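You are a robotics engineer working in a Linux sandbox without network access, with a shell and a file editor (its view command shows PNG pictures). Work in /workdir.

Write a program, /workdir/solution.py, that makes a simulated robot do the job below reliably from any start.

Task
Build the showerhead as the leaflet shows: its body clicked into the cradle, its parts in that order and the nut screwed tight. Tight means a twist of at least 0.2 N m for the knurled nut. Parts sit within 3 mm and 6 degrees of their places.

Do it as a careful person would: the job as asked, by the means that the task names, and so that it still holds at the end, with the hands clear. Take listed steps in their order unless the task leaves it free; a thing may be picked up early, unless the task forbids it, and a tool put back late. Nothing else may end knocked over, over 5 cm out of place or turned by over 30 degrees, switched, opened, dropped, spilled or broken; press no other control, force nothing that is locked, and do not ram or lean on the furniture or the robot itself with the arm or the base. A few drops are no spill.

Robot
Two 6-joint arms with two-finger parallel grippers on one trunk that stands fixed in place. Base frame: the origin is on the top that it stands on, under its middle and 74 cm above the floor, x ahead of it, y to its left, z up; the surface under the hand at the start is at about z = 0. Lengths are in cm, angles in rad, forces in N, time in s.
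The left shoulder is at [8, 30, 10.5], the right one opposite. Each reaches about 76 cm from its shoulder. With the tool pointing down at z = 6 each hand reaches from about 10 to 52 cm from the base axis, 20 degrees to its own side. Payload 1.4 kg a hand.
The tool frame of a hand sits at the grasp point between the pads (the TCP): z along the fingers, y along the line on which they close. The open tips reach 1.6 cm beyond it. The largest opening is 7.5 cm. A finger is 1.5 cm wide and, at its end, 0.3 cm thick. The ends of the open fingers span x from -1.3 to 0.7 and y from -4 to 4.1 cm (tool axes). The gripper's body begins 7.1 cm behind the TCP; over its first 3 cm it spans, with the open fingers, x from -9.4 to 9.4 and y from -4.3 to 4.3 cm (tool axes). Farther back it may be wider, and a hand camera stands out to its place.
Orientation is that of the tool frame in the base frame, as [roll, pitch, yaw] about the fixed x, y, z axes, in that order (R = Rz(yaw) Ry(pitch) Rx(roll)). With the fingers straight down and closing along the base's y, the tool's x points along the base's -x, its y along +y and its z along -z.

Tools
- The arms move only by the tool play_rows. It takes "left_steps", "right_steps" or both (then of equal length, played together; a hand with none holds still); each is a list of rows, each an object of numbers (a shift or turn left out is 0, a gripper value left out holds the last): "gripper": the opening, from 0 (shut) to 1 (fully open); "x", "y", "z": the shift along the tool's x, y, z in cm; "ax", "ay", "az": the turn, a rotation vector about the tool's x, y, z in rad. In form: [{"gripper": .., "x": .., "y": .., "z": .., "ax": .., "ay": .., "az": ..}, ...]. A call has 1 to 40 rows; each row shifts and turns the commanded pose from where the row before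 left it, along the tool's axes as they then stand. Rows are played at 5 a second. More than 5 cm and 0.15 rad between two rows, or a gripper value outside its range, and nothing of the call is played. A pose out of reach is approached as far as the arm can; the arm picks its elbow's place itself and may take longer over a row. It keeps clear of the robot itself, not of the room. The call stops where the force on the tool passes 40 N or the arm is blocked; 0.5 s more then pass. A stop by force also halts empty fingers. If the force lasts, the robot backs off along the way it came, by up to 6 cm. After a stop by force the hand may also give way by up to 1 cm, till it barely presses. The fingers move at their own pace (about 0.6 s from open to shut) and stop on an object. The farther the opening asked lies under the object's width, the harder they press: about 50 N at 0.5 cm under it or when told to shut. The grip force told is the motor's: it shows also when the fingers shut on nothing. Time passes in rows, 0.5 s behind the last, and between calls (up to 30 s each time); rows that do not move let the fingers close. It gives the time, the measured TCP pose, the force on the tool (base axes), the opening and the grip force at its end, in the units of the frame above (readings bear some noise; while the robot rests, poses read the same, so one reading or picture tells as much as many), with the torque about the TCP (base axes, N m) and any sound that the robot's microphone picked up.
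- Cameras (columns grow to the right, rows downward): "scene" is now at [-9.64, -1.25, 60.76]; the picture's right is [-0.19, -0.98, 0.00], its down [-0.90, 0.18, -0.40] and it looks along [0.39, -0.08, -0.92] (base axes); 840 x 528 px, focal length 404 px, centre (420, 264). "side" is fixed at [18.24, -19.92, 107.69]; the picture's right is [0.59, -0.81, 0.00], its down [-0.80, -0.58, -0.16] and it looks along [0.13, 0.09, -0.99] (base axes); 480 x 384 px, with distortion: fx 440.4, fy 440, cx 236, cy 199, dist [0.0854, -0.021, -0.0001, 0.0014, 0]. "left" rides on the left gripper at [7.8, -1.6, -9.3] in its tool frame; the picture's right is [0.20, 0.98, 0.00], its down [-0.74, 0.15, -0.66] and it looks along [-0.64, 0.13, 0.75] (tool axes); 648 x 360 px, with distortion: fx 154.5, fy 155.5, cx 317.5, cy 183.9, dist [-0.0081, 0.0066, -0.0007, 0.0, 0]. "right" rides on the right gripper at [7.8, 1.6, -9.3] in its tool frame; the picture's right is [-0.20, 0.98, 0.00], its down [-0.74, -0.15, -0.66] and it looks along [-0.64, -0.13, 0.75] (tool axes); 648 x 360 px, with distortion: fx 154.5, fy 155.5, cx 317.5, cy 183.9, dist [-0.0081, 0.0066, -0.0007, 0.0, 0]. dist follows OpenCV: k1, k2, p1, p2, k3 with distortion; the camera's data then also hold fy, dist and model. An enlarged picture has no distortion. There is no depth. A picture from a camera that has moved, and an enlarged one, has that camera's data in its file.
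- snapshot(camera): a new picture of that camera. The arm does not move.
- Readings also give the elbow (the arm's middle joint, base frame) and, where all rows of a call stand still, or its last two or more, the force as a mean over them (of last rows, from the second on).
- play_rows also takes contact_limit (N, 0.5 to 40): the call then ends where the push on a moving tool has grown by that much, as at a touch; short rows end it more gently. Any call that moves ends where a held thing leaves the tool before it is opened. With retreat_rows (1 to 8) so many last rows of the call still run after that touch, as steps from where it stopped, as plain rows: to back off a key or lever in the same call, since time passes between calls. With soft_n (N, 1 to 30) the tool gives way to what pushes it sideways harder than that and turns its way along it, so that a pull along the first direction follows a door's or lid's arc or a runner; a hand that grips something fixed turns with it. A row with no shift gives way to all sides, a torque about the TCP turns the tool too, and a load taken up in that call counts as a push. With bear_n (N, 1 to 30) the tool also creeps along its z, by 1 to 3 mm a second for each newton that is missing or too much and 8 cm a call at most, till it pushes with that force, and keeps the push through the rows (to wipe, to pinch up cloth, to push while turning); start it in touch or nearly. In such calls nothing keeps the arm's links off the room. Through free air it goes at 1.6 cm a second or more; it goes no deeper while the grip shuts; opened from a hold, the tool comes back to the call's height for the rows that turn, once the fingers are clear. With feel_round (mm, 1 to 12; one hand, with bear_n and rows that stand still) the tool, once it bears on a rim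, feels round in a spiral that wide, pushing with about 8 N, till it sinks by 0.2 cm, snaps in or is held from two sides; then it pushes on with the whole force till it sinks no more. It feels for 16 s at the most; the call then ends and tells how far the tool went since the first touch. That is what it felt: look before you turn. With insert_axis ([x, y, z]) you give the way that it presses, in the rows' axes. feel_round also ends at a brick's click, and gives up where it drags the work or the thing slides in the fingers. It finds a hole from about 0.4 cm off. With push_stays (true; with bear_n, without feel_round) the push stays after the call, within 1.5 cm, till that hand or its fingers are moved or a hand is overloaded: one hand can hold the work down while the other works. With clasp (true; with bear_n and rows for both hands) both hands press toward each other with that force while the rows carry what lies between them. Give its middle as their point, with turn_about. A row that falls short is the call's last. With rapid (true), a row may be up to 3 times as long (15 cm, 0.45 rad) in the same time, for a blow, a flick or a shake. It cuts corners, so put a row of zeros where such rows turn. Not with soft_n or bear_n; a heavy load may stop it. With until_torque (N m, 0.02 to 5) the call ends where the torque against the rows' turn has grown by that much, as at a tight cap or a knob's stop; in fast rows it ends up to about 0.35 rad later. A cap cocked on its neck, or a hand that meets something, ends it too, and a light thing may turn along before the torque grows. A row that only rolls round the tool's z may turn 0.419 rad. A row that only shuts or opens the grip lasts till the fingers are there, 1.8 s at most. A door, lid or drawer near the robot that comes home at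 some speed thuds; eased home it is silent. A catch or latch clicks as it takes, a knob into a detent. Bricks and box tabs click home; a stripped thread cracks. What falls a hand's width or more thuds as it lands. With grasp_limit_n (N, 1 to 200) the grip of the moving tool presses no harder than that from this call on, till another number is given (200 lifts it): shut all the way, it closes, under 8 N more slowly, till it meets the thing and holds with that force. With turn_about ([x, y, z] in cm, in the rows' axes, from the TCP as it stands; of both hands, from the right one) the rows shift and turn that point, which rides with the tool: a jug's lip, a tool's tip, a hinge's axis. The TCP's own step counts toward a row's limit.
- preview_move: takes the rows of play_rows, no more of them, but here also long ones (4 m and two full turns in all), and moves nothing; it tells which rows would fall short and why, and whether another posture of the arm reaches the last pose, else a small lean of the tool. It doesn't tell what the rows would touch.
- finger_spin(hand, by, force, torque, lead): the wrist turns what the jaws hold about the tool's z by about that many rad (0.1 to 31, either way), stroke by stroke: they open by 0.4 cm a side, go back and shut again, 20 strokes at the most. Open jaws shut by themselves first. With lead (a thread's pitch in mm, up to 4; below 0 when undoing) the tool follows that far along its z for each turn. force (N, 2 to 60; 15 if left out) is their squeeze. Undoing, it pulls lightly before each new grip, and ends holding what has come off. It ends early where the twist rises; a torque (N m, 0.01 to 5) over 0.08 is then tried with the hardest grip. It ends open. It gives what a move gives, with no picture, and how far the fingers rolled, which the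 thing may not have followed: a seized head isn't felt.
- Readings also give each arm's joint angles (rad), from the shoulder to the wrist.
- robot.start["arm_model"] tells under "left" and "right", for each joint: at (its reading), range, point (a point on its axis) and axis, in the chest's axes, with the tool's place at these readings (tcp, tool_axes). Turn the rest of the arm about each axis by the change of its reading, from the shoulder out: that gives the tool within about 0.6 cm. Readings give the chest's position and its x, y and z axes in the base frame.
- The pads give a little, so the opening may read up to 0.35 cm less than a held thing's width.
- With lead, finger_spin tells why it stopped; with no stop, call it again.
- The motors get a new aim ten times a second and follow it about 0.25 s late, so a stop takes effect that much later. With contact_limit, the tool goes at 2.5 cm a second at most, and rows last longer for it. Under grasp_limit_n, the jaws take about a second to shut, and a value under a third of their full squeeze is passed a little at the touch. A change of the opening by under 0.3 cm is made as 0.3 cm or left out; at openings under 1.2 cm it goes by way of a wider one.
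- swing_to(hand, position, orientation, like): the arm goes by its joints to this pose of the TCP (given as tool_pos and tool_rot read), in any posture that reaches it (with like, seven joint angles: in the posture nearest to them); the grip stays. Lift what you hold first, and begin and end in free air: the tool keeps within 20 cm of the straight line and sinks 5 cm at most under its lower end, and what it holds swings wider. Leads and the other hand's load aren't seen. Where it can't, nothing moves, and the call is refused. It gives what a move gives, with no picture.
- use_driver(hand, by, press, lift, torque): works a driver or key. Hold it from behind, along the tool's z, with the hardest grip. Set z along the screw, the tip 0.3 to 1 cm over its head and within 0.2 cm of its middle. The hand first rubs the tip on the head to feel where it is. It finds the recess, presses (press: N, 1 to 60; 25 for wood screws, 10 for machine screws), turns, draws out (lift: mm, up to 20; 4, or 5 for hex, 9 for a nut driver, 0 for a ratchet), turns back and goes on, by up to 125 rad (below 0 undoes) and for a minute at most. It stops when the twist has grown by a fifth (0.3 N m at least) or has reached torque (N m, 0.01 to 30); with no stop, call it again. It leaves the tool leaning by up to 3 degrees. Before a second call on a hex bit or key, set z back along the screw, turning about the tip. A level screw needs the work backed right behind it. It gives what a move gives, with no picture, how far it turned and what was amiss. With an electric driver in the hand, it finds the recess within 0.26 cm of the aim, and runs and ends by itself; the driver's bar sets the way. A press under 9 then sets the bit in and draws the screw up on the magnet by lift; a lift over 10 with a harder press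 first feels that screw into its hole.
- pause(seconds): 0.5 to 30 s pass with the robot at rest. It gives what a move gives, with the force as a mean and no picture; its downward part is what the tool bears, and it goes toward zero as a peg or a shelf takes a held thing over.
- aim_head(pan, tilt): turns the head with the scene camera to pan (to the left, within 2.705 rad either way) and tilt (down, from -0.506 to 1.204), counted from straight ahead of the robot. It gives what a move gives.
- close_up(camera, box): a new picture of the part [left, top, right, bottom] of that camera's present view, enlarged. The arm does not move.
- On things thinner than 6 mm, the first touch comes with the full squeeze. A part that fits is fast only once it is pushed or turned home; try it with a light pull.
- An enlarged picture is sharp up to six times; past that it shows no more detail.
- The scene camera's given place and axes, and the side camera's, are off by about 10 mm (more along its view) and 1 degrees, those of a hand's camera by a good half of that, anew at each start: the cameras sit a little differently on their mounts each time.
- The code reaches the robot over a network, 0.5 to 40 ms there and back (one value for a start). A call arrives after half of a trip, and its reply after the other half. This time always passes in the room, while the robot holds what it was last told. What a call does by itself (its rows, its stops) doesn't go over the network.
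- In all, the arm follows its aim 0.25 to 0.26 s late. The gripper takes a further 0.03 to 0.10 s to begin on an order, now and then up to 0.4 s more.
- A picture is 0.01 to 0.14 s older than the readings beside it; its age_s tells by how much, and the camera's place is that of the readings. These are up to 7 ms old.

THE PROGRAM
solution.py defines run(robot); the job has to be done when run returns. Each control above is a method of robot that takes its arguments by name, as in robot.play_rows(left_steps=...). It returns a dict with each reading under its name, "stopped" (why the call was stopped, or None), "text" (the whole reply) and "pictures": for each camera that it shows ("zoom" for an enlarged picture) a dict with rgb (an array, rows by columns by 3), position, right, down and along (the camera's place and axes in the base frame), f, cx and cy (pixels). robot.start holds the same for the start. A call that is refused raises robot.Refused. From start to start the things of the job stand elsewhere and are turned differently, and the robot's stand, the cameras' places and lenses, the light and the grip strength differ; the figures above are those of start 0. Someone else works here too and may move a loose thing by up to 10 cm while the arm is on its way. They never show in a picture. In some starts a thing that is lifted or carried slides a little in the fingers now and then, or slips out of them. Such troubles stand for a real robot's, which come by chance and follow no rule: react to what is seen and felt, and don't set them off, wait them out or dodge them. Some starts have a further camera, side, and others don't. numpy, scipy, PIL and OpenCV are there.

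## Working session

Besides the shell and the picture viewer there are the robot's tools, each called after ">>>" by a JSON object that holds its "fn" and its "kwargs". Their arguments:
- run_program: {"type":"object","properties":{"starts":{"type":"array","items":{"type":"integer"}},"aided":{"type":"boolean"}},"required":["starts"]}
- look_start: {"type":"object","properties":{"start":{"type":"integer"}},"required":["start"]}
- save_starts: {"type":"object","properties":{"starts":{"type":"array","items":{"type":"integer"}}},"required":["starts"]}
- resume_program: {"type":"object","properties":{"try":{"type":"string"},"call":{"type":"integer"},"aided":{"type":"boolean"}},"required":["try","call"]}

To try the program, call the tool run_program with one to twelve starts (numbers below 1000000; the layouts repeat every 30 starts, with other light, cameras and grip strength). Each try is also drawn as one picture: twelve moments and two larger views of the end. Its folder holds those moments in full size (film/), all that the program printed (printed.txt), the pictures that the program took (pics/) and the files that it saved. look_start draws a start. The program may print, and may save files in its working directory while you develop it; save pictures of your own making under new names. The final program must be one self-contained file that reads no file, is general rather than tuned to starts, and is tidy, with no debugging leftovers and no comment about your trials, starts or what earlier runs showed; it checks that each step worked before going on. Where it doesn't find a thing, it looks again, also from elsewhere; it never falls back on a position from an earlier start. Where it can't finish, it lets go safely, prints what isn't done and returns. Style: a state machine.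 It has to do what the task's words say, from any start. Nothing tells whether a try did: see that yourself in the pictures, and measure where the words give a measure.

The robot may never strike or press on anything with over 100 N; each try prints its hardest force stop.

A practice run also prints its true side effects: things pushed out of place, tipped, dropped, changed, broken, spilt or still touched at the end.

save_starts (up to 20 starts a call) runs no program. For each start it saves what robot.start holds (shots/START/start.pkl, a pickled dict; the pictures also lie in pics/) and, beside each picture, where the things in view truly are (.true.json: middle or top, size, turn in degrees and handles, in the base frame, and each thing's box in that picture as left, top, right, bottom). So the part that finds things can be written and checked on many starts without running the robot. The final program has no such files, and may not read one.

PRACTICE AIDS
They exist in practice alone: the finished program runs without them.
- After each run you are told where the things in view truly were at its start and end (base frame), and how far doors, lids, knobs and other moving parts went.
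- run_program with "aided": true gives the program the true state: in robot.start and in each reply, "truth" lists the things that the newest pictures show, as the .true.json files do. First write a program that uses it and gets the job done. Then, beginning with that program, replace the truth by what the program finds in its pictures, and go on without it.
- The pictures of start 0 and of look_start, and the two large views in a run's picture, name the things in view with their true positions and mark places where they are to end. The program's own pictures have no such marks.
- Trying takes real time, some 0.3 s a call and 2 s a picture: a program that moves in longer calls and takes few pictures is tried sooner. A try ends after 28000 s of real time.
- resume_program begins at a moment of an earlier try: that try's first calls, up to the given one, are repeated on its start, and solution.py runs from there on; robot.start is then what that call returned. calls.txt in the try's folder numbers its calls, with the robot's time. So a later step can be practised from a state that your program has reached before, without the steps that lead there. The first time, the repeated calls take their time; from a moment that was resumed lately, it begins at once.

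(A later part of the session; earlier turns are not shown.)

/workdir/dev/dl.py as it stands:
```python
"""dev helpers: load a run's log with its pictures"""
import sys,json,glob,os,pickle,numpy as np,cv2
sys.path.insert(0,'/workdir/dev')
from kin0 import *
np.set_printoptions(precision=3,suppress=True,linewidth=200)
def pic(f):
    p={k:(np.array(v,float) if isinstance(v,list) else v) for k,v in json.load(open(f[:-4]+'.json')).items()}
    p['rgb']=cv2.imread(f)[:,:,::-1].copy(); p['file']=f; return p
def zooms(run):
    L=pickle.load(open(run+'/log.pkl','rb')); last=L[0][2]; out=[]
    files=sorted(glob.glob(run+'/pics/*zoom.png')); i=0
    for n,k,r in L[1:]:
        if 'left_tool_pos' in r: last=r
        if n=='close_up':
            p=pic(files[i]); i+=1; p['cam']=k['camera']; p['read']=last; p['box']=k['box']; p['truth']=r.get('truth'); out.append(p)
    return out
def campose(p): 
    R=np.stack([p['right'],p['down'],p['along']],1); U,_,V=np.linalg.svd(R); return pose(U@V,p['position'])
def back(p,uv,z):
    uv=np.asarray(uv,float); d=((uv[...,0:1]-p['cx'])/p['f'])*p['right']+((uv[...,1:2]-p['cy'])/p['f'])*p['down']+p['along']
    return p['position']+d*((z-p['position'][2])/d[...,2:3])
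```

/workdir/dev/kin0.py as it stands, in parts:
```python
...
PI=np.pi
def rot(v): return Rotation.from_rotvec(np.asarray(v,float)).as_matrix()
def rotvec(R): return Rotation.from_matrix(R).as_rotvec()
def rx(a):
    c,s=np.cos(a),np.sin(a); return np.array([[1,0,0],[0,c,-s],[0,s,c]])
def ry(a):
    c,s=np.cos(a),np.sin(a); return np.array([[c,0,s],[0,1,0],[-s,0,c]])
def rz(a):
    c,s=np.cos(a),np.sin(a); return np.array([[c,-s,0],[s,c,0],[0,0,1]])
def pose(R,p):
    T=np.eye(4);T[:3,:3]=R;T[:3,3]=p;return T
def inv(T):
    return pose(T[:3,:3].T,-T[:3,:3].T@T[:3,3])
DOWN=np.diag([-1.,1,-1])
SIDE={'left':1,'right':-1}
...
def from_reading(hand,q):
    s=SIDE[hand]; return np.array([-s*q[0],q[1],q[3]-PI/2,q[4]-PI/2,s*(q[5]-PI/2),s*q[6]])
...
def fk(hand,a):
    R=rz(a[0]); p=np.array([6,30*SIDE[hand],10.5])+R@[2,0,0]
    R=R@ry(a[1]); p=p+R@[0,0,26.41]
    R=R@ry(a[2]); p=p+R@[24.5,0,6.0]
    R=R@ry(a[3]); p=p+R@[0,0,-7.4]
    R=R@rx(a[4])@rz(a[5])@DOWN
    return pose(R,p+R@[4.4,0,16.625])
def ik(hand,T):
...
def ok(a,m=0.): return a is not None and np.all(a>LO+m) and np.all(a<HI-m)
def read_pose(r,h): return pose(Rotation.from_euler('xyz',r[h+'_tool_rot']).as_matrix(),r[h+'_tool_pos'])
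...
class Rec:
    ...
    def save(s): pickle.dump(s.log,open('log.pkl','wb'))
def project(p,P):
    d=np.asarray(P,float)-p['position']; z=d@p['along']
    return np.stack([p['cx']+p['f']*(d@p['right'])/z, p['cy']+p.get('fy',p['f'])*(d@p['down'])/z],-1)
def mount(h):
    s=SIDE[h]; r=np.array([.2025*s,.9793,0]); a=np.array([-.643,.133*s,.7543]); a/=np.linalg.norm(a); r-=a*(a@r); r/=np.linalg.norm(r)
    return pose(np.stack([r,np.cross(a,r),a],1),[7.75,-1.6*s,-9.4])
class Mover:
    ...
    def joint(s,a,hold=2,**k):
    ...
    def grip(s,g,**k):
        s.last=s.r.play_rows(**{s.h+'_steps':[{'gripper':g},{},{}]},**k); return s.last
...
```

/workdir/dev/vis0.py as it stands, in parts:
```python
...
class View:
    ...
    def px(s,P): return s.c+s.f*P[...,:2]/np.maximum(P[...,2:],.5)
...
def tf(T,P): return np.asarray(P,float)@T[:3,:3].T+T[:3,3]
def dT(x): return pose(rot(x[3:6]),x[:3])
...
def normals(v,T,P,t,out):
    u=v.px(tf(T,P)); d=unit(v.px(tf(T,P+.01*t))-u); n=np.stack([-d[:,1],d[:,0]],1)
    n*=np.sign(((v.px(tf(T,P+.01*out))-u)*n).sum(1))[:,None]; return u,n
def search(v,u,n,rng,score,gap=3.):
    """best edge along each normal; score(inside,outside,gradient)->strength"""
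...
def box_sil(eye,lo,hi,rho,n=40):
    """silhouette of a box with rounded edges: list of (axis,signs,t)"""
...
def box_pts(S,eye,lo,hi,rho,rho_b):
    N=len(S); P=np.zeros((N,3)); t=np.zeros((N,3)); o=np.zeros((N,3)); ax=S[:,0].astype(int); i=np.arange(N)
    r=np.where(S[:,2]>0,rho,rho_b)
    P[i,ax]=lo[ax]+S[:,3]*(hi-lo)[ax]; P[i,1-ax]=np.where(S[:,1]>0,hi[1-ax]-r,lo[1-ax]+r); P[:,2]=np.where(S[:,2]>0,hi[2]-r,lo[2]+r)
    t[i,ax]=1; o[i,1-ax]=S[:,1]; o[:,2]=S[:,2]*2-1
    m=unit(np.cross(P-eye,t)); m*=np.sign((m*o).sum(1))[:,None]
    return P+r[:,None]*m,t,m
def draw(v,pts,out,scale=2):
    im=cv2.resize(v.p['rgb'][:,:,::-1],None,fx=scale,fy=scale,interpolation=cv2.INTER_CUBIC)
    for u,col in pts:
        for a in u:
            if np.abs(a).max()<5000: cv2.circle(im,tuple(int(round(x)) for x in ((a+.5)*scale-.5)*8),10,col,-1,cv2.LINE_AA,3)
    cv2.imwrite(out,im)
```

```bash
cd /workdir; cat > dev/cal2.py <<'E'
from vis0 import *
g,obs=pickle.load(open('tmp/cal1.pkl','rb'))
W=pose(rz(np.radians(-90.2)),[31.2,7.35,0])
np.set_printoptions(precision=2)
for p,T,e,n,run in obs[:48]:
    h=p['cam']; true=W@inv(T)@inv(mount(h)); rd=read_pose(p['read'],h)
    print(h,n,from_reading(h,p['read'][h+'_joint angles']),'dp',true[:3,3]-rd[:3,3],'rot(tool)',np.degrees(rotvec(rd[:3,:3].T@true[:3,:3])),'dq',np.degrees(ik(h,true)-ik(h,rd)))
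E
python3 dev/cal2.py
```

```text
left 81 [-0.49  0.08  0.15 -0.14  0.02  0.24] dp [-0.02 -0.83 -0.03] rot(tool) [-0.08 -1.29 -0.23] dq [-1.67 -0.25  0.03 -0.96  0.27  1.86]
left 69 [-0.21  0.07  0.02 -0.38 -0.27 -1.02] dp [-0.04 -0.67 -0.01] rot(tool) [-0.65  0.07  0.47] dq [-1.48 -0.43  0.62 -1.1   0.85  1.14]
left 49 [-0.4   0.06 -0.04 -0.18  0.02 -0.3 ] dp [-0.18 -0.74 -0.04] rot(tool) [-0.65 -0.68 -0.08] dq [-1.69 -0.51  0.66 -0.95  0.72  1.72]
left 92 [-1.13  0.35 -0.21 -0.18 -0.03  0.16] dp [ 0.13 -0.31 -0.42] rot(tool) [-1.16 -0.39 -0.03] dq [-0.56  0.51  0.2  -0.91  1.23  0.6 ]
left 90 [-1.13  0.39 -0.22 -0.18 -0.03  0.17] dp [ 0.11 -0.3  -0.46] rot(tool) [-1.29 -0.36 -0.09] dq [-0.63  0.58  0.15 -0.87  1.34  0.72]
left 88 [-1.14  0.36 -0.24 -0.21 -0.05  0.16] dp [-0.1  -0.38 -0.42] rot(tool) [-0.95 -0.39  0.26] dq [-0.86  0.36  0.4  -1.02  1.08  0.61]
left 87 [-0.33 -0.5   0.34 -0.18 -0.05 -0.38] dp [ 0.03 -0.76 -0.06] rot(tool) [-0.72 -0.85  0.29] dq [-3.16 -0.47  0.59 -1.28  1.44  2.73]
left 87 [-0.52 -0.07  0.38 -0.41  0.02  0.24] dp [-0.13 -0.69  0.07] rot(tool) [-0.26 -1.01 -0.17] dq [-1.75 -0.33  0.08 -0.61  0.68  1.88]
left 85 [-1.17  0.01  0.1  -0.48  0.16  0.53] dp [-0.19 -0.42 -0.48] rot(tool) [-0.7  -0.6   0.36] dq [-1.2   0.5   0.63 -1.09  1.35  0.75]
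left 88 [-0.76 -0.01  0.09 -0.22  0.07  0.73] dp [-0.36 -0.96 -0.18] rot(tool) [-0.33 -1.22  0.21] dq [-2.6   0.32  0.01 -0.8   1.44  2.32]
left 88 [-0.75 -0.01  0.12 -0.19  0.07  0.75] dp [-0.21 -0.77 -0.17] rot(tool) [-0.32 -1.27 -0.18] dq [-2.12  0.17  0.12 -0.82  1.31  2.24]
left 85 [-0.75 -0.04  0.1  -0.22  0.05  0.73] dp [-0.38 -0.98 -0.13] rot(tool) [-0.01 -1.1   0.27] dq [-2.56  0.18  0.09 -0.93  1.19  2.21]
left 83 [-1.04  0.22 -0.15 -0.18  0.14  1.14] dp [-0.31 -0.69 -0.39] rot(tool) [ 0.05 -1.06 -0.04] dq [-1.52  0.49  0.26 -1.    1.11  1.5 ]
left 76 [-0.81  0.23 -0.12 -0.16 -0.28  0.46] dp [-0.24 -0.62 -0.34] rot(tool) [-0.78 -1.06  0.25] dq [-1.59 -0.08  0.52 -1.48  1.27  1.56]
left 100 [-1.06  0.22 -0.12 -0.13  0.01 -0.7 ] dp [ 0.26 -0.64 -0.2 ] rot(tool) [-0.86  0.61 -0.24] dq [-0.64  1.46 -1.24 -0.29  1.08  0.88]
left 80 [-0.18 -0.07  0.41 -0.39 -0.36 -1.55] dp [ 0.41 -0.56  0.09] rot(tool) [-0.58  0.47  0.46] dq [-1.37  0.34 -0.52 -0.93  0.57  1.21]
left 82 [-0.17 -0.07  0.44 -0.39 -0.36 -1.55] dp [ 0.4  -0.36  0.07] rot(tool) [-0.86  0.38  0.14] dq [-0.92  0.07 -0.24 -1.08  0.44  1.16]
left 83 [-0.18 -0.1   0.41 -0.41 -0.39 -1.57] dp [ 0.42 -0.61  0.12] rot(tool) [-0.82  0.36  0.67] dq [-1.42  0.1  -0.27 -1.29  0.53  1.19]
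left 66 [-1.03 -0.06  0.16 -0.31  0.17  0.68] dp [-0.26 -0.68 -0.33] rot(tool) [-0.52 -0.99  0.01] dq [-1.84  0.59  0.22 -0.92  1.44  1.74]
left 78 [-0.72 -0.24  0.32 -0.37 -0.05  0.42] dp [-0.22 -0.7  -0.19] rot(tool) [-0.47 -0.93  0.42] dq [-2.36 -0.    0.45 -1.18  1.55  1.85]
left 78 [-0.89 -0.36  0.65 -0.77  0.15  0.84] dp [-0.3  -0.7  -0.18] rot(tool) [-0.24 -0.99  0.28] dq [-2.56  0.59  0.12 -0.81  2.11  1.93]
left 80 [-1.   -0.17  0.34 -0.35  0.23  1.19] dp [-0.28 -0.85 -0.27] rot(tool) [ 0.22 -1.09  0.03] dq [-2.3   0.83 -0.04 -0.85  1.36  2.15]
left 84 [-0.99 -0.15  0.34 -0.32  0.24  1.2 ] dp [-0.24 -0.86 -0.27] rot(tool) [ 0.1  -1.29 -0.11] dq [-2.37  0.96 -0.19 -0.7   1.49  2.4 ]
left 83 [-1.01 -0.17  0.31 -0.35  0.22  1.18] dp [-0.43 -0.93 -0.26] rot(tool) [ 0.31 -0.96  0.27] dq [-2.58  0.83 -0.06 -0.82  1.34  2.16]
right 87 [ 0.06  0.09  0.17 -0.43  0.55  0.8 ] dp [0.3  0.42 0.34] rot(tool) [ 1.85 -1.96 -0.24] dq [ 0.6  -2.02  1.68 -3.19 -0.06 -2.1 ]
right 82 [ 0.1   0.28 -0.13 -0.25  0.53  1.  ] dp [0.06 0.58 0.12] rot(tool) [ 1.99 -1.78 -0.25] dq [ 0.68 -2.53  3.14 -4.07  0.28 -2.08]
right 89 [ 0.63  0.03  0.09 -0.13  0.12 -0.29] dp [ 0.77  0.65 -0.39] rot(tool) [-0.15 -2.91  0.63] dq [ 0.42 -0.49  0.93 -3.33 -0.75 -1.39]
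right 97 [ 0.7  -0.29  0.49 -0.62 -0.02 -0.36] dp [0.67 0.63 0.37] rot(tool) [-0.2  -2.75  0.75] dq [ 0.58 -0.42  0.12 -2.33 -1.05 -1.19]
right 94 [ 0.72 -0.29  0.53 -0.62 -0.03 -0.36] dp [0.56 0.74 0.3 ] rot(tool) [-0.31 -2.7   0.32] dq [ 0.93 -0.42  0.18 -2.35 -1.06 -1.08]
right 98 [ 0.7  -0.3   0.48 -0.65 -0.06 -0.39] dp [0.69 0.55 0.46] rot(tool) [-0.11 -2.93  0.94] dq [ 0.56 -0.56  0.19 -2.35 -1.3  -1.24]
right 84 [ 0.25  0.05  0.05 -0.47  0.16  0.91] dp [-0.05  0.89  0.24] rot(tool) [ 2.08 -1.76  0.25] dq [ 1.54 -2.06  2.32 -3.23 -0.52 -2.12]
right 69 [ 0.59  0.17  0.05 -0.51  0.01  0.92] dp [-0.2   0.9  -0.13] rot(tool) [ 1.72 -2.08  0.71] dq [ 1.11 -1.59  2.56 -3.62  0.22 -1.81]
right 64 [ 0.68 -0.04  0.21 -0.53 -0.1   0.58] dp [-0.1   1.03  0.09] rot(tool) [ 1.62 -2.12  0.86] dq [ 1.77 -1.01  1.28 -2.77 -0.88 -2.23]
right 73 [ 0.05  0.11  0.01 -0.19  0.52  1.04] dp [0.1  0.72 0.14] rot(tool) [ 2.12 -1.53 -0.64] dq [ 1.19 -2.46  2.47 -3.69  0.09 -2.22]
right 81 [ 0.05  0.14  0.02 -0.17  0.56  1.06] dp [0.06 0.72 0.14] rot(tool) [ 1.9  -1.54 -0.72] dq [ 1.08 -2.42  2.38 -3.49  0.34 -2.07]
right 86 [ 0.03  0.11 -0.01 -0.19  0.52  1.04] dp [0.09 0.51 0.21] rot(tool) [ 2.31 -1.65 -0.32] dq [ 0.77 -2.62  2.58 -3.66  0.1  -2.19]
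right 89 [ 0.85 -0.12  0.22 -0.14  0.02  1.71] dp [-0.98  0.61 -0.26] rot(tool) [2.28 0.09 0.93] dq [ 2.64 -2.34  2.73 -2.73  0.   -3.63]
right 87 [ 0.14 -0.04  0.16 -0.33  0.37  0.47] dp [0.41 0.62 0.22] rot(tool) [ 1.54 -2.5  -0.4 ] dq [ 1.23 -1.77  1.4  -3.2  -0.58 -2.  ]
right 79 [ 0.51  0.37 -0.04 -0.34  0.33 -0.42] dp [ 0.68  0.21 -0.3 ] rot(tool) [-0.15 -2.99  0.06] dq [ 0.13 -1.13  1.61 -3.44 -1.12 -1.11]
right 88 [ 0.98 -0.07  0.25 -0.38 -0.18 -0.35] dp [ 0.42  0.94 -0.11] rot(tool) [-0.04 -2.62  1.21] dq [ 0.78 -0.14  0.53 -2.76 -1.05 -1.52]
right 86 [ 0.99 -0.07  0.29 -0.38 -0.18 -0.33] dp [ 0.35  0.96 -0.16] rot(tool) [-0.07 -2.61  0.81] dq [ 0.94 -0.15  0.58 -2.79 -0.98 -1.28]
right 91 [ 0.98 -0.09  0.26 -0.41 -0.2  -0.35] dp [0.48 0.9  0.02] rot(tool) [ 0.04 -2.75  1.33] dq [ 0.72 -0.21  0.46 -2.72 -1.2  -1.48]
right 94 [ 0.79  0.48 -0.22 -0.32  0.27 -0.27] dp [ 0.35  0.68 -0.37] rot(tool) [ 0.39 -2.93 -0.  ] dq [ 0.73 -1.1   2.01 -3.9  -1.27 -1.48]
right 30 [ 0.5   0.48 -0.29 -0.32  0.1   1.09] dp [-1.21  1.72 -2.62] rot(tool) [ 3.87 -5.94  1.41] dq [  1.52  -6.36  15.44 -15.6    2.99  -3.7 ]
right 82 [ 0.66  0.44 -0.28 -0.31  0.27 -0.91] dp [ 0.81 -0.13 -0.43] rot(tool) [-1.23 -2.42  0.2 ] dq [-0.47 -1.27  2.6  -3.73 -1.1  -0.36]
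right 99 [ 0.33 -0.43  0.64 -0.51  0.22 -0.34] dp [0.93 0.38 0.17] rot(tool) [-0.45 -2.96  0.05] dq [ 0.56 -0.64  0.32 -2.79 -0.77 -1.22]
right 99 [ 0.32 -0.43  0.68 -0.51  0.22 -0.32] dp [0.96 0.36 0.1 ] rot(tool) [-0.37 -3.    0.01] dq [ 0.51 -0.63  0.36 -2.87 -0.77 -1.15]
right 99 [ 0.3  -0.45  0.65 -0.54  0.19 -0.33] dp [1.   0.23 0.26] rot(tool) [-0.2  -3.18  0.44] dq [ 0.29 -0.7   0.24 -2.71 -0.99 -1.28]
```

```bash
cd /workdir; cat > dev/cal3.py <<'E'
from vis0 import *
g,obs=pickle.load(open('tmp/cal1.pkl','rb'))
def green(c): return (c[...,1]-.6*c[...,0]-.4*c[...,2])/(c.sum(-1)+30)
def sil_edge(i,o,G):
    d=np.linalg.norm(G,axis=-1); return d,(d>8)&(green(o)>.035)&(green(i)<.02)
TRUE={'cart':(15.3,-.2),'filt':(54.2,22.1),'rot':(48.8,32.8),'seal':(22.6,4.3),'plate':(46.2,10.9),'nut':(41.8,-4.7)}
G=dict(bx=31.2,by=7.35,byaw=np.radians(-90.2),x0=-5.85,x1=18.75,bw=5.4,bh=1.2,rho=.15,rhob=.15,cc=0.)
PR=dict(x0=1e-3)
for k,(r,h) in dict(cart=(2.9,1.),filt=(2.9,1.),rot=(2.8,.8),seal=(.9,.8),plate=(4.35,.4)).items():
    G.update({k+'x':TRUE[k][0],k+'y':TRUE[k][1],k+'r':r,k+'h':h,k+'b':0.}); PR.update({k+'x':.03,k+'y':.03,k+'b':.02})
names=list(G); g0=np.array([G[k] for k in names]); pri=np.array([PR.get(k,.5) for k in names])
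def model(G,T,S=None):
    W=pose(rz(G['byaw']),[G['bx'],G['by'],0]); eye=inv(T)[:3,3]; e=tf(inv(W),eye)
    lo,hi=np.array([G['x0'],-G['bw'],0]),np.array([G['x1'],G['bw'],G['bh']])
    if S is None:
        S={'b':box_sil(e,lo,hi,0)}
        for k in ('cart','filt','rot','seal','plate'):
            a0=np.arctan2(eye[1]-G[k+'y'],eye[0]-G[k+'x']); a=np.linspace(-1.25,1.25,16); S[k]=np.r_[np.c_[a0+a,0*a],np.c_[a0+PI+a,1+0*a]]
    P,t,o=box_pts(S['b'],e,lo,hi,G['rho'],G['rhob']); out=[(tf(W,P),t@W[:3,:3].T,o@W[:3,:3].T)]
    for k in list(S)[1:]:
        a=S[k][:,0]; o=np.c_[np.cos(a),np.sin(a),0*a]; P=o*G[k+'r']+[G[k+'x'],G[k+'y'],0]; P[:,2]=np.where(S[k][:,1]>0,G[k+'h'],G[k+'b']); out.append((P,np.c_[-o[:,1],o[:,0],0*a],o))
    return S,[np.concatenate(x) for x in zip(*out)]
W0=pose(rz(G['byaw']),[G['bx'],G['by'],0])
V=[[View(p),T@inv(W0),run] for p,T,e,n,run in obs if n>40]
gv=g0.copy()
for it,rng in enumerate((10,8,5,4,3,2,2,2)):
    G=dict(zip(names,gv)); A=np.diag(1/pri**2)*.01; b=-(gv-g0)/pri**2*.01; keep=[]; allr=[]
    for e in V:
        v,T,_=e[:3]; v.c=np.array([v.p['cx'],v.p['cy']])-.5+G['cc']; S,(P,t,o)=model(G,T); u,n=normals(v,T,P,t,o); nb=len(S['b'])
        q1,k1=search(v,u[:nb],n[:nb],rng,wood_edge); q2,k2=search(v,u[nb:],n[nb:],rng,sil_edge); q=np.r_[q1,q2]; good=np.r_[k1,k2]&(tf(T,P)[:,2]>3)
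        def f(gg,x):
            G2=dict(zip(names,gg)); P=model(G2,T,S)[1][0] if gg is not gv else P0
            return ((v.px(tf(dT(x)@T,P))+G2['cc']-G['cc']-q)*n).sum(1)[good]
        P0=P; z=np.zeros(6); r=f(gv,z); Jx=np.stack([(f(gv,np.eye(6)[k]*1e-5)-r)/1e-5 for k in range(6)],1); Jg=np.stack([(f(gv+np.eye(len(gv))[k]*1e-5,z)-r)/1e-5 for k in range(len(gv))],1)
        w=np.ones(len(r))
        for _ in range(6):
            x=np.linalg.lstsq(Jx*w[:,None],-r*w,rcond=None)[0]; w=1/np.sqrt(1+((r+Jx@x)/max(.25,rng/8))**2)
        Jxw,Jgw,rw=Jx*w[:,None],Jg*w[:,None],r*w; Pi=np.linalg.pinv(Jxw); Jr=Jgw-Jxw@(Pi@Jgw); rr=rw-Jxw@(Pi@rw)
        A+=Jr.T@Jr*.1; b-=Jr.T@rr*.1; keep.append((Pi@rw,Pi@Jgw)); allr.append(r+Jx@x); e[3:]=[np.linalg.inv(Jxw.T@Jxw),u[good],q[good]]
    d=np.linalg.solve(A,b); gv=gv+d
    for e,(a,B) in zip(V,keep): e[1]=dT(-a-B@d)@e[1]
    print(it,np.median(np.abs(np.concatenate(allr))))
sd=np.sqrt(np.diag(np.linalg.inv(A)))*.1
print(' '.join(f'{k}={x:.3f}({s:.3f})' for k,x,s in zip(names,gv,sd)))
pickle.dump((dict(zip(names,gv)),[(e[0].p,e[1],e[2],e[3]) for e in V]),open('tmp/cal3.pkl','wb'))
draw(V[1][0],[(V[1][4],(0,0,255))],'tmp/a.png')
E
time python3 dev/cal3.py
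```

```text
0 0.5331944712816152
1 0.2871890859399927
2 0.1848246121610277
3 0.1355004806090231
4 0.12705537678729006
5 0.11930811292055947
6 0.11701236768561045
7 0.11512779030584583
bx=30.980(0.015) by=8.168(0.015) byaw=-1.571(0.001) x0=-5.850(0.001) x1=19.211(0.019) bw=5.533(0.005) bh=1.211(0.011) rho=0.161(0.016) rhob=0.208(0.014) cc=-0.083(0.063) cartx=15.265(0.023) carty=-0.186(0.022) cartr=2.891(0.004) carth=1.003(0.011) cartb=0.023(0.009) filtx=54.198(0.020) filty=22.110(0.019) filtr=2.886(0.005) filth=1.033(0.010) filtb=0.010(0.009) rotx=48.800(0.021) roty=32.766(0.022) rotr=2.706(0.009) roth=0.711(0.013) rotb=0.008(0.011) sealx=22.624(0.018) sealy=4.270(0.018) sealr=0.899(0.001) sealh=0.745(0.009) sealb=0.059(0.009) platex=46.214(0.016) platey=10.936(0.015) plater=4.262(0.005) plateh=0.550(0.009) plateb=-0.058(0.008)
real	0m10.447s
user	0m9.899s
sys	0m0.449s
```

```bash
cd /workdir; cat > dev/cal4.py <<'E'
from vis0 import *
G,V=pickle.load(open('tmp/cal3.pkl','rb'))
np.set_printoptions(precision=2)
def grav(h,a):
    # lever arms (cm) of the distal masses about joints 2..5
    R=np.eye(3); p2=np.zeros(3); R=ry(a[1]); p3=R@[0,0,26.41]; R=R@ry(a[2]); p4=p3+R@[24.5,0,6]; R=R@ry(a[3]); w=p4+R@[0,0,-7.4]; R5=R@rx(a[4]); c=w+R5@[0,0,-7]
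    ms=[(1.4,p3*.5),(1.0,(p3+p4)/2),(.45,p4*.3+w*.7),(1.0,c)]
    t=[sum(m*(q-o)[0] for m,q in ms[i:])*.0981 for i,o in enumerate((p2,p3,p4))]
    return np.array([0,*t,-1.0*.0981*(R.T@np.cross(c-w,[0,0,1]))[0],0])
for run in ['runs/007_start1','runs/007_start31']:
  L=pickle.load(open(run+'/log.pkl','rb'))
  for h in SIDE:
    C=read_pose(L[0][2],h); cmd={}
    for n,k,r in L[1:]:
        if n=='play_rows':
            for w in k.get(h+'_steps',[]): C=C@pose(rot([w.get(x,0) for x in('ax','ay','az')]),[w.get(x,0) for x in 'xyz'])
            cmd[r['clock']]=ik(h,C)
    D=[(p,T,cov) for p,T,r,cov in V if r==run and p['cam']==h and np.sqrt(np.trace(cov[3:,3:]))<.02]
    A=[ik(h,read_pose(p['read'],h)) for p,_,_ in D]; lag=np.array([cmd[p['read']['clock']]-a for (p,_,_),a in zip(D,A)])
    S=np.sign(lag-[0,-.012,0,0,0,0]); Gr=np.array([grav(h,a) for a in A])
    for mode in ('off','flex','flex+play','flex+lag'):
        def res(x,raw=False):
            out=[]
            for (p,T,cov),a,s,g,l in zip(D,A,S,Gr,lag):
                aa=a+x[:6]
                if 'flex' in mode: aa=aa+x[12:18]*g
                if 'play' in mode: aa=aa+x[18:24]*s
                if 'lag' in mode: aa=aa+x[18:24]*l*50
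                M=mount(h)@dT(x[6:12]); E=inv(fk(h,aa))@inv(T)@inv(M); out.append(np.r_[E[:3,3]*10,np.degrees(rotvec(E[:3,:3]))])
            out=np.array(out)
            return out if raw else np.r_[(out/[1,1,1,.2,.2,.2]).ravel(),x/np.r_[[.1]*6,[.6]*3,[.015]*3,[.02]*12]]
        r=least_squares(res,np.zeros(24),loss='soft_l1'); x=r.x
        print(run[-7:],h,len(D),mode,'rms',res(x,1).std(0),'off',np.degrees(x[:6]),'mnt',x[6:9],np.degrees(x[9:12]),'\n        flex',np.degrees(x[12:18]),'play',np.degrees(x[18:]))
E
time python3 dev/cal4.py
```

```text
_start1 left 24 off rms [1.   0.82 2.08 0.32 0.29 0.24] off [-0.87 -0.3   1.06 -1.29  0.72  0.82] mnt [ 0.18 -0.22 -0.78] [-0.3   0.24  0.11] 
        flex [0. 0. 0. 0. 0. 0.] play [0. 0. 0. 0. 0. 0.]
_start1 left 24 flex rms [1.   0.9  1.22 0.27 0.19 0.23] off [-0.81 -1.33 -1.42 -0.76  0.69  0.78] mnt [ 0.15 -0.44 -0.59] [-0.35  0.2   0.11] 
        flex [0.   0.21 0.37 0.53 0.33 0.  ] play [0. 0. 0. 0. 0. 0.]
_start1 left 24 flex+play rms [0.81 0.68 1.25 0.25 0.19 0.16] off [-0.85 -1.22 -0.79 -1.04  0.69  0.8 ] mnt [ 0.15 -0.36 -0.68] [-0.38  0.23  0.09] 
        flex [-0.    0.19  0.3   0.51  0.38 -0.  ] play [-0.19  0.02 -0.06 -0.01 -0.08 -0.05]
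_start1 left 24 flex+lag rms [0.82 0.69 1.22 0.24 0.21 0.17] off [-0.84 -1.18 -0.47 -1.11  0.71  0.8 ] mnt [ 0.16 -0.34 -0.7 ] [-0.39  0.22  0.08] 
        flex [ 0.    0.18  0.25  0.52  0.25 -0.  ] play [-0.5   0.06 -0.09 -0.01 -0.19 -0.14]
_start1 right 23 off rms [1.69 1.37 2.1  0.19 0.22 0.19] off [ 0.66 -1.27  2.54 -3.5  -0.26 -1.31] mnt [ 0.54  0.51 -0.19] [-0.88 -0.08 -0.34] 
        flex [0. 0. 0. 0. 0. 0.] play [0. 0. 0. 0. 0. 0.]
_start1 right 23 flex rms [1.67 1.38 1.44 0.2  0.22 0.19] off [ 0.61 -1.71  5.9  -3.7  -0.19 -1.26] mnt [ 0.55  0.48 -0.13] [-0.83 -0.14 -0.39] 
        flex [ 0.    0.07 -0.66  0.88  0.01  0.  ] play [0. 0. 0. 0. 0. 0.]
_start1 right 23 flex+play rms [1.75 1.2  1.4  0.17 0.21 0.08] off [ 0.66 -1.66  5.17 -3.64 -0.22 -1.31] mnt [ 0.54  0.47 -0.14] [-0.87 -0.09 -0.43] 
        flex [-0.    0.07 -0.52  0.85  0.    0.  ] play [-0.14 -0.07 -0.02 -0.01 -0.11 -0.07]
_start1 right 23 flex+lag rms [1.71 1.21 1.27 0.18 0.21 0.08] off [ 0.65 -1.79  5.18 -3.63 -0.26 -1.31] mnt [ 0.53  0.45 -0.13] [-0.84 -0.08 -0.4 ] 
        flex [ 0.    0.09 -0.54  0.93 -0.15  0.  ] play [-0.44 -0.13 -0.03 -0.   -0.14 -0.14]
start31 left 24 off rms [1.13 0.84 2.12 0.32 0.31 0.25] off [-0.9  -0.27  1.05 -1.28  0.74  1.29] mnt [ 0.02 -0.1  -1.26] [-0.58  0.38  0.31] 
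        flex [0. 0. 0. 0. 0. 0.] play [0. 0. 0. 0. 0. 0.]
start31 left 24 flex rms [1.14 0.89 1.28 0.28 0.22 0.25] off [-0.84 -1.31 -1.75 -0.74  0.73  1.25] mnt [-0.01 -0.31 -1.08] [-0.62  0.32  0.31] 
        flex [-0.    0.21  0.43  0.5   0.18  0.  ] play [0. 0. 0. 0. 0. 0.]
start31 left 24 flex+play rms [0.98 0.74 1.29 0.24 0.22 0.19] off [-0.87 -1.16 -1.02 -1.02  0.73  1.26] mnt [-0.   -0.23 -1.17] [-0.64  0.35  0.27] 
        flex [-0.    0.19  0.34  0.46  0.1   0.  ] play [-0.18  0.04 -0.06 -0.01 -0.12 -0.05]
start31 left 24 flex+lag rms [0.9  0.65 1.27 0.25 0.23 0.18] off [-0.84 -1.18 -0.86 -1.07  0.73  1.31] mnt [ 0.01 -0.22 -1.18] [-0.63  0.33  0.29] 
        flex [0.   0.19 0.32 0.51 0.01 0.  ] play [-0.5   0.03 -0.08  0.   -0.19 -0.19]
start31 right 23 off rms [1.71 1.38 2.11 0.2  0.22 0.2 ] off [ 0.64 -1.39  2.73 -3.62 -0.26 -1.26] mnt [ 0.21  0.18 -0.15] [-0.14 -0.46 -0.62] 
        flex [0. 0. 0. 0. 0. 0.] play [0. 0. 0. 0. 0. 0.]
start31 right 23 flex rms [1.64 1.37 1.58 0.21 0.23 0.19] off [ 0.58 -1.77  5.93 -3.77 -0.16 -1.19] mnt [ 0.22  0.16 -0.09] [-0.1  -0.52 -0.66] 
        flex [-0.    0.06 -0.62  0.72  0.09  0.  ] play [0. 0. 0. 0. 0. 0.]
start31 right 23 flex+play rms [1.65 1.17 1.51 0.17 0.22 0.11] off [ 0.66 -1.69  5.91 -3.79 -0.21 -1.3 ] mnt [ 0.19  0.18 -0.12] [-0.15 -0.46 -0.72] 
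        flex [ 0.    0.06 -0.62  0.7   0.08 -0.  ] play [-0.14 -0.11 -0.01 -0.02 -0.13 -0.07]
start31 right 23 flex+lag rms [1.7  1.16 1.5  0.18 0.21 0.11] off [ 0.63 -1.81  5.28 -3.69 -0.22 -1.26] mnt [ 0.2   0.12 -0.08] [-0.14 -0.45 -0.69] 
        flex [-0.    0.08 -0.52  0.75  0.04 -0.  ] play [-0.45 -0.14 -0.02 -0.05 -0.13 -0.14]
real	0m21.695s
user	0m21.518s
sys	0m0.116s
```

```bash
cd /workdir; cat > dev/cal5.py <<'E'
exec(open('dev/cal4.py').read().split("for run in")[0])
def fk2(hand,a,b,l):
    R=rot(b[3:6])@rz(a[0]); p=np.array([6,30*SIDE[hand],10.5])+b[:3]+R@[2,0,0]
    R=R@ry(a[1]); p=p+R@[0,l[3],26.41+l[0]]
    R=R@ry(a[2]); p=p+R@(np.array([24.5,0,6.0])*(1+l[1]/25))
    R=R@ry(a[3]); p=p+R@[0,0,-7.4-l[2]]
    R=R@rx(a[4])@rz(a[5])@DOWN
    return pose(R,p+R@[4.4,0,16.625])
for run in ['runs/007_start1']:
  L=pickle.load(open(run+'/log.pkl','rb'))
  for h in SIDE:
    C=read_pose(L[0][2],h); cmd={}
    for n,k,r in L[1:]:
        if n=='play_rows':
            for w in k.get(h+'_steps',[]): C=C@pose(rot([w.get(x,0) for x in('ax','ay','az')]),[w.get(x,0) for x in 'xyz'])
            cmd[r['clock']]=ik(h,C)
    D=[(p,T,cov) for p,T,r,cov in V if r==run and p['cam']==h and np.sqrt(np.trace(cov[3:,3:]))<.02]
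    A=[ik(h,read_pose(p['read'],h)) for p,_,_ in D]; lag=np.array([cmd[p['read']['clock']]-a for (p,_,_),a in zip(D,A)])
    S=np.sign(lag-[0,-.012,0,0,0,0]); Gr=np.array([grav(h,a) for a in A])
    for mode in ('play+base','play+link','play+gain','play+base+flex','play+base+link+flex','play+flex+gain'):
        def res(x,raw=False):
            out=[]
            for (p,T,cov),a,s,g,l in zip(D,A,S,Gr,lag):
                aa=a+x[:6]
                if 'flex' in mode: aa=aa+x[12:18]*g
                if 'play' in mode: aa=aa+x[18:24]*s
                if 'gain' in mode: aa=aa+x[34:40]*a
                M=mount(h)@dT(x[6:12]); E=inv(fk2(h,aa,x[24:30]*('base' in mode),x[30:34]*('link' in mode)))@inv(T)@inv(M); out.append(np.r_[E[:3,3]*10,np.degrees(rotvec(E[:3,:3]))])
            out=np.array(out)
            return out if raw else np.r_[(out/[.5,.5,.5,.1,.1,.1]).ravel(),x/np.r_[[.1]*6,[.6]*3,[.015]*3,[.02]*12,[1]*3,[.03]*3,[1]*4,[.05]*6]]
        r=least_squares(res,np.zeros(40),max_nfev=12); x=r.x
        print(run[-7:],h,len(D),mode,'rms',res(x,1).std(0),'off',np.degrees(x[:6]),'mnt',x[6:9],np.degrees(x[9:12]),'\n        flex',np.degrees(x[12:18]),'play',np.degrees(x[18:24]),'base',x[24:27],np.degrees(x[27:30]),'link',x[30:34],'gain',x[34:]*100)
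E
time python3 dev/cal5.py
```

```text
_start1 left 24 play+base rms [0.26 0.25 0.25 0.09 0.1  0.04] off [-0.02  1.03 -0.32 -0.52 -0.01  0.16] mnt [ 0.26 -0.12 -0.62] [ 0.06 -0.05 -0.16] 
        flex [-0. -0. -0.  0. -0. -0.] play [-0.17 -0.01 -0.03 -0.06 -0.13 -0.04] base [-0.44  0.07 -0.32] [ 0.16 -1.32 -0.  ] link [0. 0. 0. 0.] gain [0. 0. 0. 0. 0. 0.]
_start1 left 24 play+link rms [0.72 0.65 1.43 0.24 0.26 0.15] off [-0.38  0.8   0.06 -1.39  0.71  0.25] mnt [ 0.16 -0.18 -0.86] [-0.24  0.21 -0.03] 
        flex [ 0. -0. -0. -0.  0. -0.] play [-0.18  0.03 -0.09 -0.04 -0.11 -0.07] base [-0.  0.  0.] [-0. -0.  0.] link [ 0.43 -0.56  0.43 -0.27] gain [0. 0. 0. 0. 0. 0.]
_start1 left 24 play+gain rms [0.91 0.56 1.3  0.26 0.22 0.17] off [-0.67 -0.31  0.8  -1.34  0.67  0.67] mnt [ 0.14 -0.32 -0.7 ] [-0.3   0.29  0.04] 
        flex [-0.  0.  0.  0. -0.  0.] play [-0.19  0.03 -0.08  0.01 -0.1  -0.05] base [ 0.  0. -0.] [0. 0. 0.] link [-0.  0.  0.  0.] gain [ 0.37  1.94 -0.29 -2.1  -0.03  0.04]
_start1 left 24 play+base+flex rms [0.25 0.19 0.21 0.05 0.06 0.04] off [-0.04  0.76  0.01 -0.88  0.01  0.17] mnt [ 0.25 -0.33 -0.45] [-0.05 -0.05 -0.17] 
        flex [0.   0.05 0.02 0.51 0.99 0.  ] play [-0.16 -0.03 -0.03 -0.04 -0.11 -0.03] base [-0.39  0.04  0.06] [ 0.06 -1.33 -0.  ] link [0. 0. 0. 0.] gain [0. 0. 0. 0. 0. 0.]
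_start1 left 24 play+base+link+flex rms [0.24 0.18 0.21 0.05 0.06 0.04] off [-0.04  0.53  0.28 -0.84  0.    0.16] mnt [ 0.25 -0.34 -0.45] [-0.06 -0.06 -0.17] 
        flex [-0.    0.06 -0.01  0.58  1.    0.  ] play [-0.17 -0.02 -0.03 -0.04 -0.11 -0.03] base [-0.4   0.07  0.09] [ 0.07 -1.32 -0.  ] link [ 0.03  0.08  0.08 -0.02] gain [0. 0. 0. 0. 0. 0.]
_start1 left 24 play+flex+gain rms [0.75 0.46 1.25 0.23 0.2  0.16] off [-0.71 -4.5   2.33 -1.21  0.69  0.8 ] mnt [ 0.17 -0.26 -0.73] [-0.37  0.19  0.07] 
        flex [-0.    0.84 -0.29  0.88  0.45  0.  ] play [-0.19  0.02 -0.06 -0.03 -0.1  -0.04] base [-0.  0.  0.] [-0.  0. -0.] link [-0. -0. -0.  0.] gain [ 0.35 -8.62  0.43  0.6   0.14  0.  ]
_start1 right 23 play+base rms [0.2  0.23 0.31 0.09 0.07 0.06] off [ 0.08  0.32 -0.62 -1.64  0.06 -0.77] mnt [0.33 0.28 0.45] [-0.7   0.03 -0.12] 
        flex [ 0.  0. -0. -0. -0.  0.] play [-0.16 -0.02 -0.03 -0.03 -0.09 -0.08] base [-0.99 -0.18 -0.31] [-0.24 -0.5   0.01] link [0. 0. 0. 0.] gain [0. 0. 0. 0. 0. 0.]
_start1 right 23 play+link rms [0.97 1.01 1.49 0.13 0.16 0.08] off [ 0.31 -0.17  0.45 -2.46 -0.28 -0.86] mnt [ 0.45  0.86 -0.32] [-0.81 -0.07 -0.22] 
        flex [-0.  0.  0. -0. -0. -0.] play [-0.14 -0.05 -0.02 -0.02 -0.09 -0.07] base [-0.  0. -0.] [-0.  0.  0.] link [ 0.06 -0.75  0.87  0.39] gain [0. 0. 0. 0. 0. 0.]
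_start1 right 23 play+gain rms [1.33 0.95 1.31 0.2  0.26 0.17] off [ 0.53 -1.55  2.89 -3.75 -0.32 -1.33] mnt [ 0.53  0.59 -0.06] [-0.81 -0.14 -0.32] 
        flex [-0. -0.  0. -0.  0. -0.] play [-0.16 -0.07 -0.02 -0.02 -0.11 -0.07] base [ 0.  0. -0.] [-0. -0.  0.] link [-0.  0. -0. -0.] gain [ 0.89  1.09 -0.44 -1.08  0.32  0.16]
_start1 right 23 play+base+flex rms [0.18 0.21 0.24 0.05 0.05 0.05] off [ 0.02  0.28 -0.6  -1.95  0.11 -0.7 ] mnt [0.34 0.17 0.59] [-0.68  0.02 -0.14] 
        flex [-0.    0.04  0.08  0.24  0.86  0.  ] play [-0.16 -0.04 -0.03 -0.03 -0.08 -0.07] base [-0.97 -0.14 -0.05] [ 0.03 -0.8   0.  ] link [0. 0. 0. 0.] gain [0. 0. 0. 0. 0. 0.]
_start1 right 23 play+base+link+flex rms [0.17 0.21 0.24 0.05 0.05 0.05] off [ 0.04  0.25 -0.7  -1.96  0.11 -0.72] mnt [0.34 0.19 0.56] [-0.68  0.02 -0.14] 
        flex [-0.    0.04  0.1   0.25  0.81 -0.  ] play [-0.16 -0.04 -0.03 -0.03 -0.08 -0.07] base [-0.96 -0.14 -0.01] [ 0.01 -0.79  0.  ] link [ 0.01 -0.03  0.09  0.  ] gain [0. 0. 0. 0. 0. 0.]
_start1 right 23 play+flex+gain rms [1.09 0.87 1.19 0.2  0.22 0.16] off [ 0.62 -7.73 11.57 -4.05 -0.31 -1.39] mnt [ 0.51  0.69 -0.15] [-0.8  -0.2  -0.34] 
        flex [-0.    1.21 -1.65  2.22  0.41  0.  ] play [-0.16 -0.08 -0.02 -0.05 -0.12 -0.06] base [ 0. -0. -0.] [-0. -0.  0.] link [-0. -0. -0.  0.] gain [  0.83 -14.87   0.23   2.35   1.01   0.16]
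real	0m12.773s
user	0m19.218s
sys	0m0.066s
```

```bash
cd /workdir; cat > dev/cal6.py <<'E'
exec(open('dev/cal4.py').read().split("for run in")[0])
def jac(h,a):
    T=fk(h,a); J=np.zeros((6,6))
    for j in range(6):
        T2=fk(h,a+np.eye(6)[j]*1e-6); J[:3,j]=(T2[:3,3]-T[:3,3])/1e-6/100; J[3:,j]=rotvec(T2[:3,:3]@T[:3,:3].T)/1e-6
    return J
for run in ['runs/007_start1','runs/007_start31']:
  L=pickle.load(open(run+'/log.pkl','rb'))
  for h in SIDE:
    C=read_pose(L[0][2],h); D=[]; prev=ik(h,C)
    for n,k,r in L[1:]:
        if n=='play_rows' and h+'_steps' in k:
            for w in k[h+'_steps']: C=C@pose(rot([w.get(x,0) for x in('ax','ay','az')]),[w.get(x,0) for x in 'xyz'])
            a=ik(h,read_pose(r,h)); c=ik(h,C)
            if h+'_mean force' in r: D.append((c-a,jac(h,a).T@np.r_[r[h+'_mean force'],r[h+'_wrist_torque']],c-prev,grav(h,a),a))
            prev=c
    lag,tau,mv,g,A=map(np.array,zip(*D))
    print(run,h,len(D))
    for j in range(6):
        X=np.c_[tau[:,j],np.ones(len(D)),g[:,j]]; c=np.linalg.lstsq(X,lag[:,j],rcond=None)[0]; s=f'J{j+1} lag=tau*{c[0]*1e3:.1f}+{c[1]*1e3:.1f}+g*{c[2]*1e3:.2f} rms {np.std(X@c-lag[:,j])*1e3:.1f} |'
        for sg in (1,-1):
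            m=mv[:,j]*sg>.05; X=np.c_[np.ones(m.sum()),g[m,j]]; c=np.linalg.lstsq(X,lag[m,j],rcond=None)[0]
            s+=f' dir{sg:+d}: n{m.sum()} mean {lag[m,j].mean()*1e3:.1f} sd {lag[m,j].std()*1e3:.1f} fit {c[0]*1e3:.1f}+g*{c[1]*1e3:.2f} rms {np.std(X@c-lag[m,j])*1e3:.1f} |'
        print(s,f'g {g[:,j].min():.1f}..{g[:,j].max():.1f}')
E
time python3 dev/cal6.py
```

```text
runs/007_start1 left 29
J1 lag=tau*-24.3+0.8+g*0.00 rms 3.7 | dir+1: n11 mean 6.8 sd 3.0 fit 6.8+g*0.00 rms 3.0 | dir-1: n14 mean -6.4 sd 3.3 fit -6.4+g*0.00 rms 3.3 | g 0.0..0.0
J2 lag=tau*-2.1+-11.4+g*1.60 rms 12.5 | dir+1: n10 mean 11.1 sd 3.7 fit 1.0+g*1.80 rms 2.2 | dir-1: n9 mean -15.2 sd 4.8 fit -4.9+g*-2.48 rms 1.8 | g 1.1..8.3
J3 lag=tau*-8.7+2.9+g*-0.75 rms 5.7 | dir+1: n9 mean 11.4 sd 2.6 fit 26.1+g*-2.91 rms 2.5 | dir-1: n12 mean -16.8 sd 3.8 fit -23.0+g*1.25 rms 3.8 | g 4.7..5.6
J4 lag=tau*-0.8+3.9+g*-7.04 rms 12.5 | dir+1: n10 mean 15.6 sd 2.7 fit 13.7+g*10.09 rms 2.2 | dir-1: n10 mean -11.8 sd 3.1 fit -11.1+g*-2.38 rms 3.1 | g -0.2..0.8
J5 lag=tau*-7.8+2.8+g*-55.96 rms 10.6 | dir+1: n12 mean 14.4 sd 2.3 fit 14.3+g*-2.44 rms 2.3 | dir-1: n11 mean -11.2 sd 3.7 fit -10.0+g*-20.79 rms 2.6 | g -0.2..0.3
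J6 lag=tau*-51.9+0.1+g*0.00 rms 8.3 | dir+1: n14 mean 11.8 sd 2.4 fit 11.8+g*0.00 rms 2.4 | dir-1: n11 mean -11.2 sd 2.7 fit -11.2+g*0.00 rms 2.7 | g 0.0..0.0
runs/007_start1 right 29
J1 lag=tau*-8.3+-0.5+g*0.00 rms 5.0 | dir+1: n13 mean 4.9 sd 2.5 fit 4.9+g*0.00 rms 2.5 | dir-1: n11 mean -7.6 sd 2.0 fit -7.6+g*0.00 rms 2.0 | g 0.0..0.0
J2 lag=tau*5.5+-6.5+g*0.75 rms 15.3 | dir+1: n12 mean 15.0 sd 5.7 fit 2.3+g*2.18 rms 3.8 | dir-1: n11 mean -15.1 sd 3.9 fit -6.4+g*-2.12 rms 2.7 | g 1.8..8.8
J3 lag=tau*-9.6+-32.8+g*6.20 rms 6.4 | dir+1: n11 mean 15.8 sd 2.9 fit -6.5+g*4.29 rms 2.7 | dir-1: n12 mean -21.8 sd 5.2 fit -36.5+g*2.90 rms 5.2 | g 4.8..5.6
J4 lag=tau*0.7+3.0+g*-12.75 rms 12.5 | dir+1: n11 mean 12.6 sd 3.4 fit 12.9+g*-1.48 rms 3.3 | dir-1: n9 mean -15.9 sd 3.5 fit -10.0+g*-15.28 rms 2.0 | g -0.0..0.7
J5 lag=tau*-27.7+-4.6+g*-30.80 rms 13.1 | dir+1: n10 mean 18.2 sd 3.2 fit 15.7+g*-15.07 rms 2.2 | dir-1: n15 mean -14.0 sd 2.5 fit -14.2+g*-2.92 rms 2.5 | g -0.4..0.1
J6 lag=tau*-34.5+2.0+g*0.00 rms 9.3 | dir+1: n14 mean 12.8 sd 2.8 fit 12.8+g*0.00 rms 2.8 | dir-1: n10 mean -9.0 sd 3.1 fit -9.0+g*0.00 rms 3.1 | g 0.0..0.0
runs/007_start31 left 29
J1 lag=tau*-25.9+3.0+g*0.00 rms 4.0 | dir+1: n11 mean 10.1 sd 4.2 fit 10.1+g*0.00 rms 4.2 | dir-1: n14 mean -4.6 sd 2.5 fit -4.6+g*0.00 rms 2.5 | g 0.0..0.0
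J2 lag=tau*-1.0+-12.8+g*2.12 rms 12.0 | dir+1: n10 mean 12.1 sd 4.8 fit 0.8+g*1.99 rms 3.4 | dir-1: n9 mean -15.0 sd 2.8 fit -11.3+g*-0.88 rms 2.3 | g 1.1..8.3
J3 lag=tau*-9.6+2.8+g*-1.21 rms 6.5 | dir+1: n9 mean 11.1 sd 2.4 fit 13.3+g*-0.44 rms 2.4 | dir-1: n12 mean -20.7 sd 5.0 fit -2.6+g*-3.61 rms 4.9 | g 4.7..5.6
J4 lag=tau*0.9+4.7+g*-5.06 rms 13.2 | dir+1: n10 mean 16.2 sd 4.0 fit 13.1+g*15.99 rms 3.1 | dir-1: n10 mean -11.2 sd 2.7 fit -10.6+g*-2.09 rms 2.6 | g -0.2..0.8
J5 lag=tau*-7.7+0.0+g*-48.08 rms 11.0 | dir+1: n12 mean 11.7 sd 3.1 fit 11.3+g*-8.61 rms 3.0 | dir-1: n11 mean -13.9 sd 1.9 fit -13.9+g*0.49 rms 1.9 | g -0.2..0.3
J6 lag=tau*-50.4+-1.2+g*0.00 rms 9.1 | dir+1: n14 mean 9.9 sd 3.4 fit 9.9+g*0.00 rms 3.4 | dir-1: n11 mean -12.7 sd 4.1 fit -12.7+g*0.00 rms 4.1 | g 0.0..0.0
runs/007_start31 right 29
J1 lag=tau*-7.0+0.2+g*0.00 rms 5.1 | dir+1: n13 mean 4.8 sd 2.9 fit 4.8+g*0.00 rms 2.9 | dir-1: n11 mean -6.5 sd 3.4 fit -6.5+g*0.00 rms 3.4 | g 0.0..0.0
J2 lag=tau*5.8+-4.2+g*0.58 rms 15.4 | dir+1: n12 mean 15.9 sd 6.8 fit 0.8+g*2.60 rms 4.5 | dir-1: n11 mean -13.6 sd 7.4 fit 1.5+g*-3.70 rms 5.4 | g 1.7..8.8
J3 lag=tau*-9.5+-28.6+g*5.57 rms 7.3 | dir+1: n11 mean 17.9 sd 3.9 fit 32.2+g*-2.77 rms 3.8 | dir-1: n12 mean -20.5 sd 8.5 fit -98.7+g*15.50 rms 7.9 | g 4.8..5.6
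J4 lag=tau*1.0+1.6+g*-12.63 rms 12.7 | dir+1: n11 mean 10.4 sd 4.1 fit 11.3+g*-3.64 rms 4.0 | dir-1: n9 mean -18.4 sd 3.7 fit -16.8+g*-3.91 rms 3.6 | g -0.0..0.7
J5 lag=tau*-33.2+-4.6+g*-32.03 rms 13.5 | dir+1: n10 mean 18.6 sd 4.2 fit 15.3+g*-19.80 rms 2.9 | dir-1: n15 mean -15.2 sd 2.7 fit -15.4+g*-2.87 rms 2.7 | g -0.4..0.1
J6 lag=tau*-29.3+1.3+g*0.00 rms 10.2 | dir+1: n14 mean 12.6 sd 3.9 fit 12.6+g*0.00 rms 3.9 | dir-1: n10 mean -10.3 sd 3.8 fit -10.3+g*0.00 rms 3.8 | g 0.0..0.0
real	0m0.658s
user	0m0.694s
sys	0m0.104s
```

```bash
cd /workdir; cat > dev/e3.py <<'E'
def run(robot):
    robot=Rec(robot); rng=np.random.default_rng(2)
    M={h:Mover(robot,h) for h in SIDE}
    m=M['left']; home=ik('left',m.C)
    robot.aim_head(pan=0.3,tilt=0.9)
    def scene_zoom(P,w):
        p=robot.snapshot(camera='scene')['pictures']['scene']; u,v=project(p,P); robot.close_up(camera='scene',box=[int(u-w),int(v-w*.63),int(u+w),int(v+w*.63)])
    # gripper square to the scene camera
    eye=np.array([-7.5,2.3,62.6]); P=np.array([30,14,26.]); d=(P-eye)/np.linalg.norm(P-eye)
    best=[]
    for name,k in (('x',0),('y',1)):
        for sg in (1,-1):
            for th in np.linspace(0,2*PI,24,endpoint=False):
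                z=rot(d*th)@np.cross(d,[0,1,0]); z/=np.linalg.norm(z)
                R=np.stack([sg*d,np.cross(z,sg*d),z],1) if k==0 else np.stack([np.cross(sg*d,z),sg*d,z],1)
                a=ik('left',pose(R,P))
                if ok(a,.05) and z[2]<.3: best.append((name,sg,np.abs(a[3:]+[.8,0,0]).sum(),a))
    for key in (('x',1),('x',-1),('y',1),('y',-1)):
        c=[b for b in best if b[:2]==key]
        if not c: continue
        a=min(c,key=lambda b:b[2])[3]; print(key,a); m.joint(a,3); T=read_pose(m.last,'left')
        for g in ((1,.4,0) if key[0]=='x' else (1,0)):
            m.grip(g); scene_zoom(T[:3,3]-T[:3,2]*3.5,75)
        m.grip(1); scene_zoom(T[:3,3]-T[:3,2]*10,190)
    m.joint(home)
    robot.save()
E
cat dev/kin0.py dev/e3.py > solution.py
```

```text
(no output)
```

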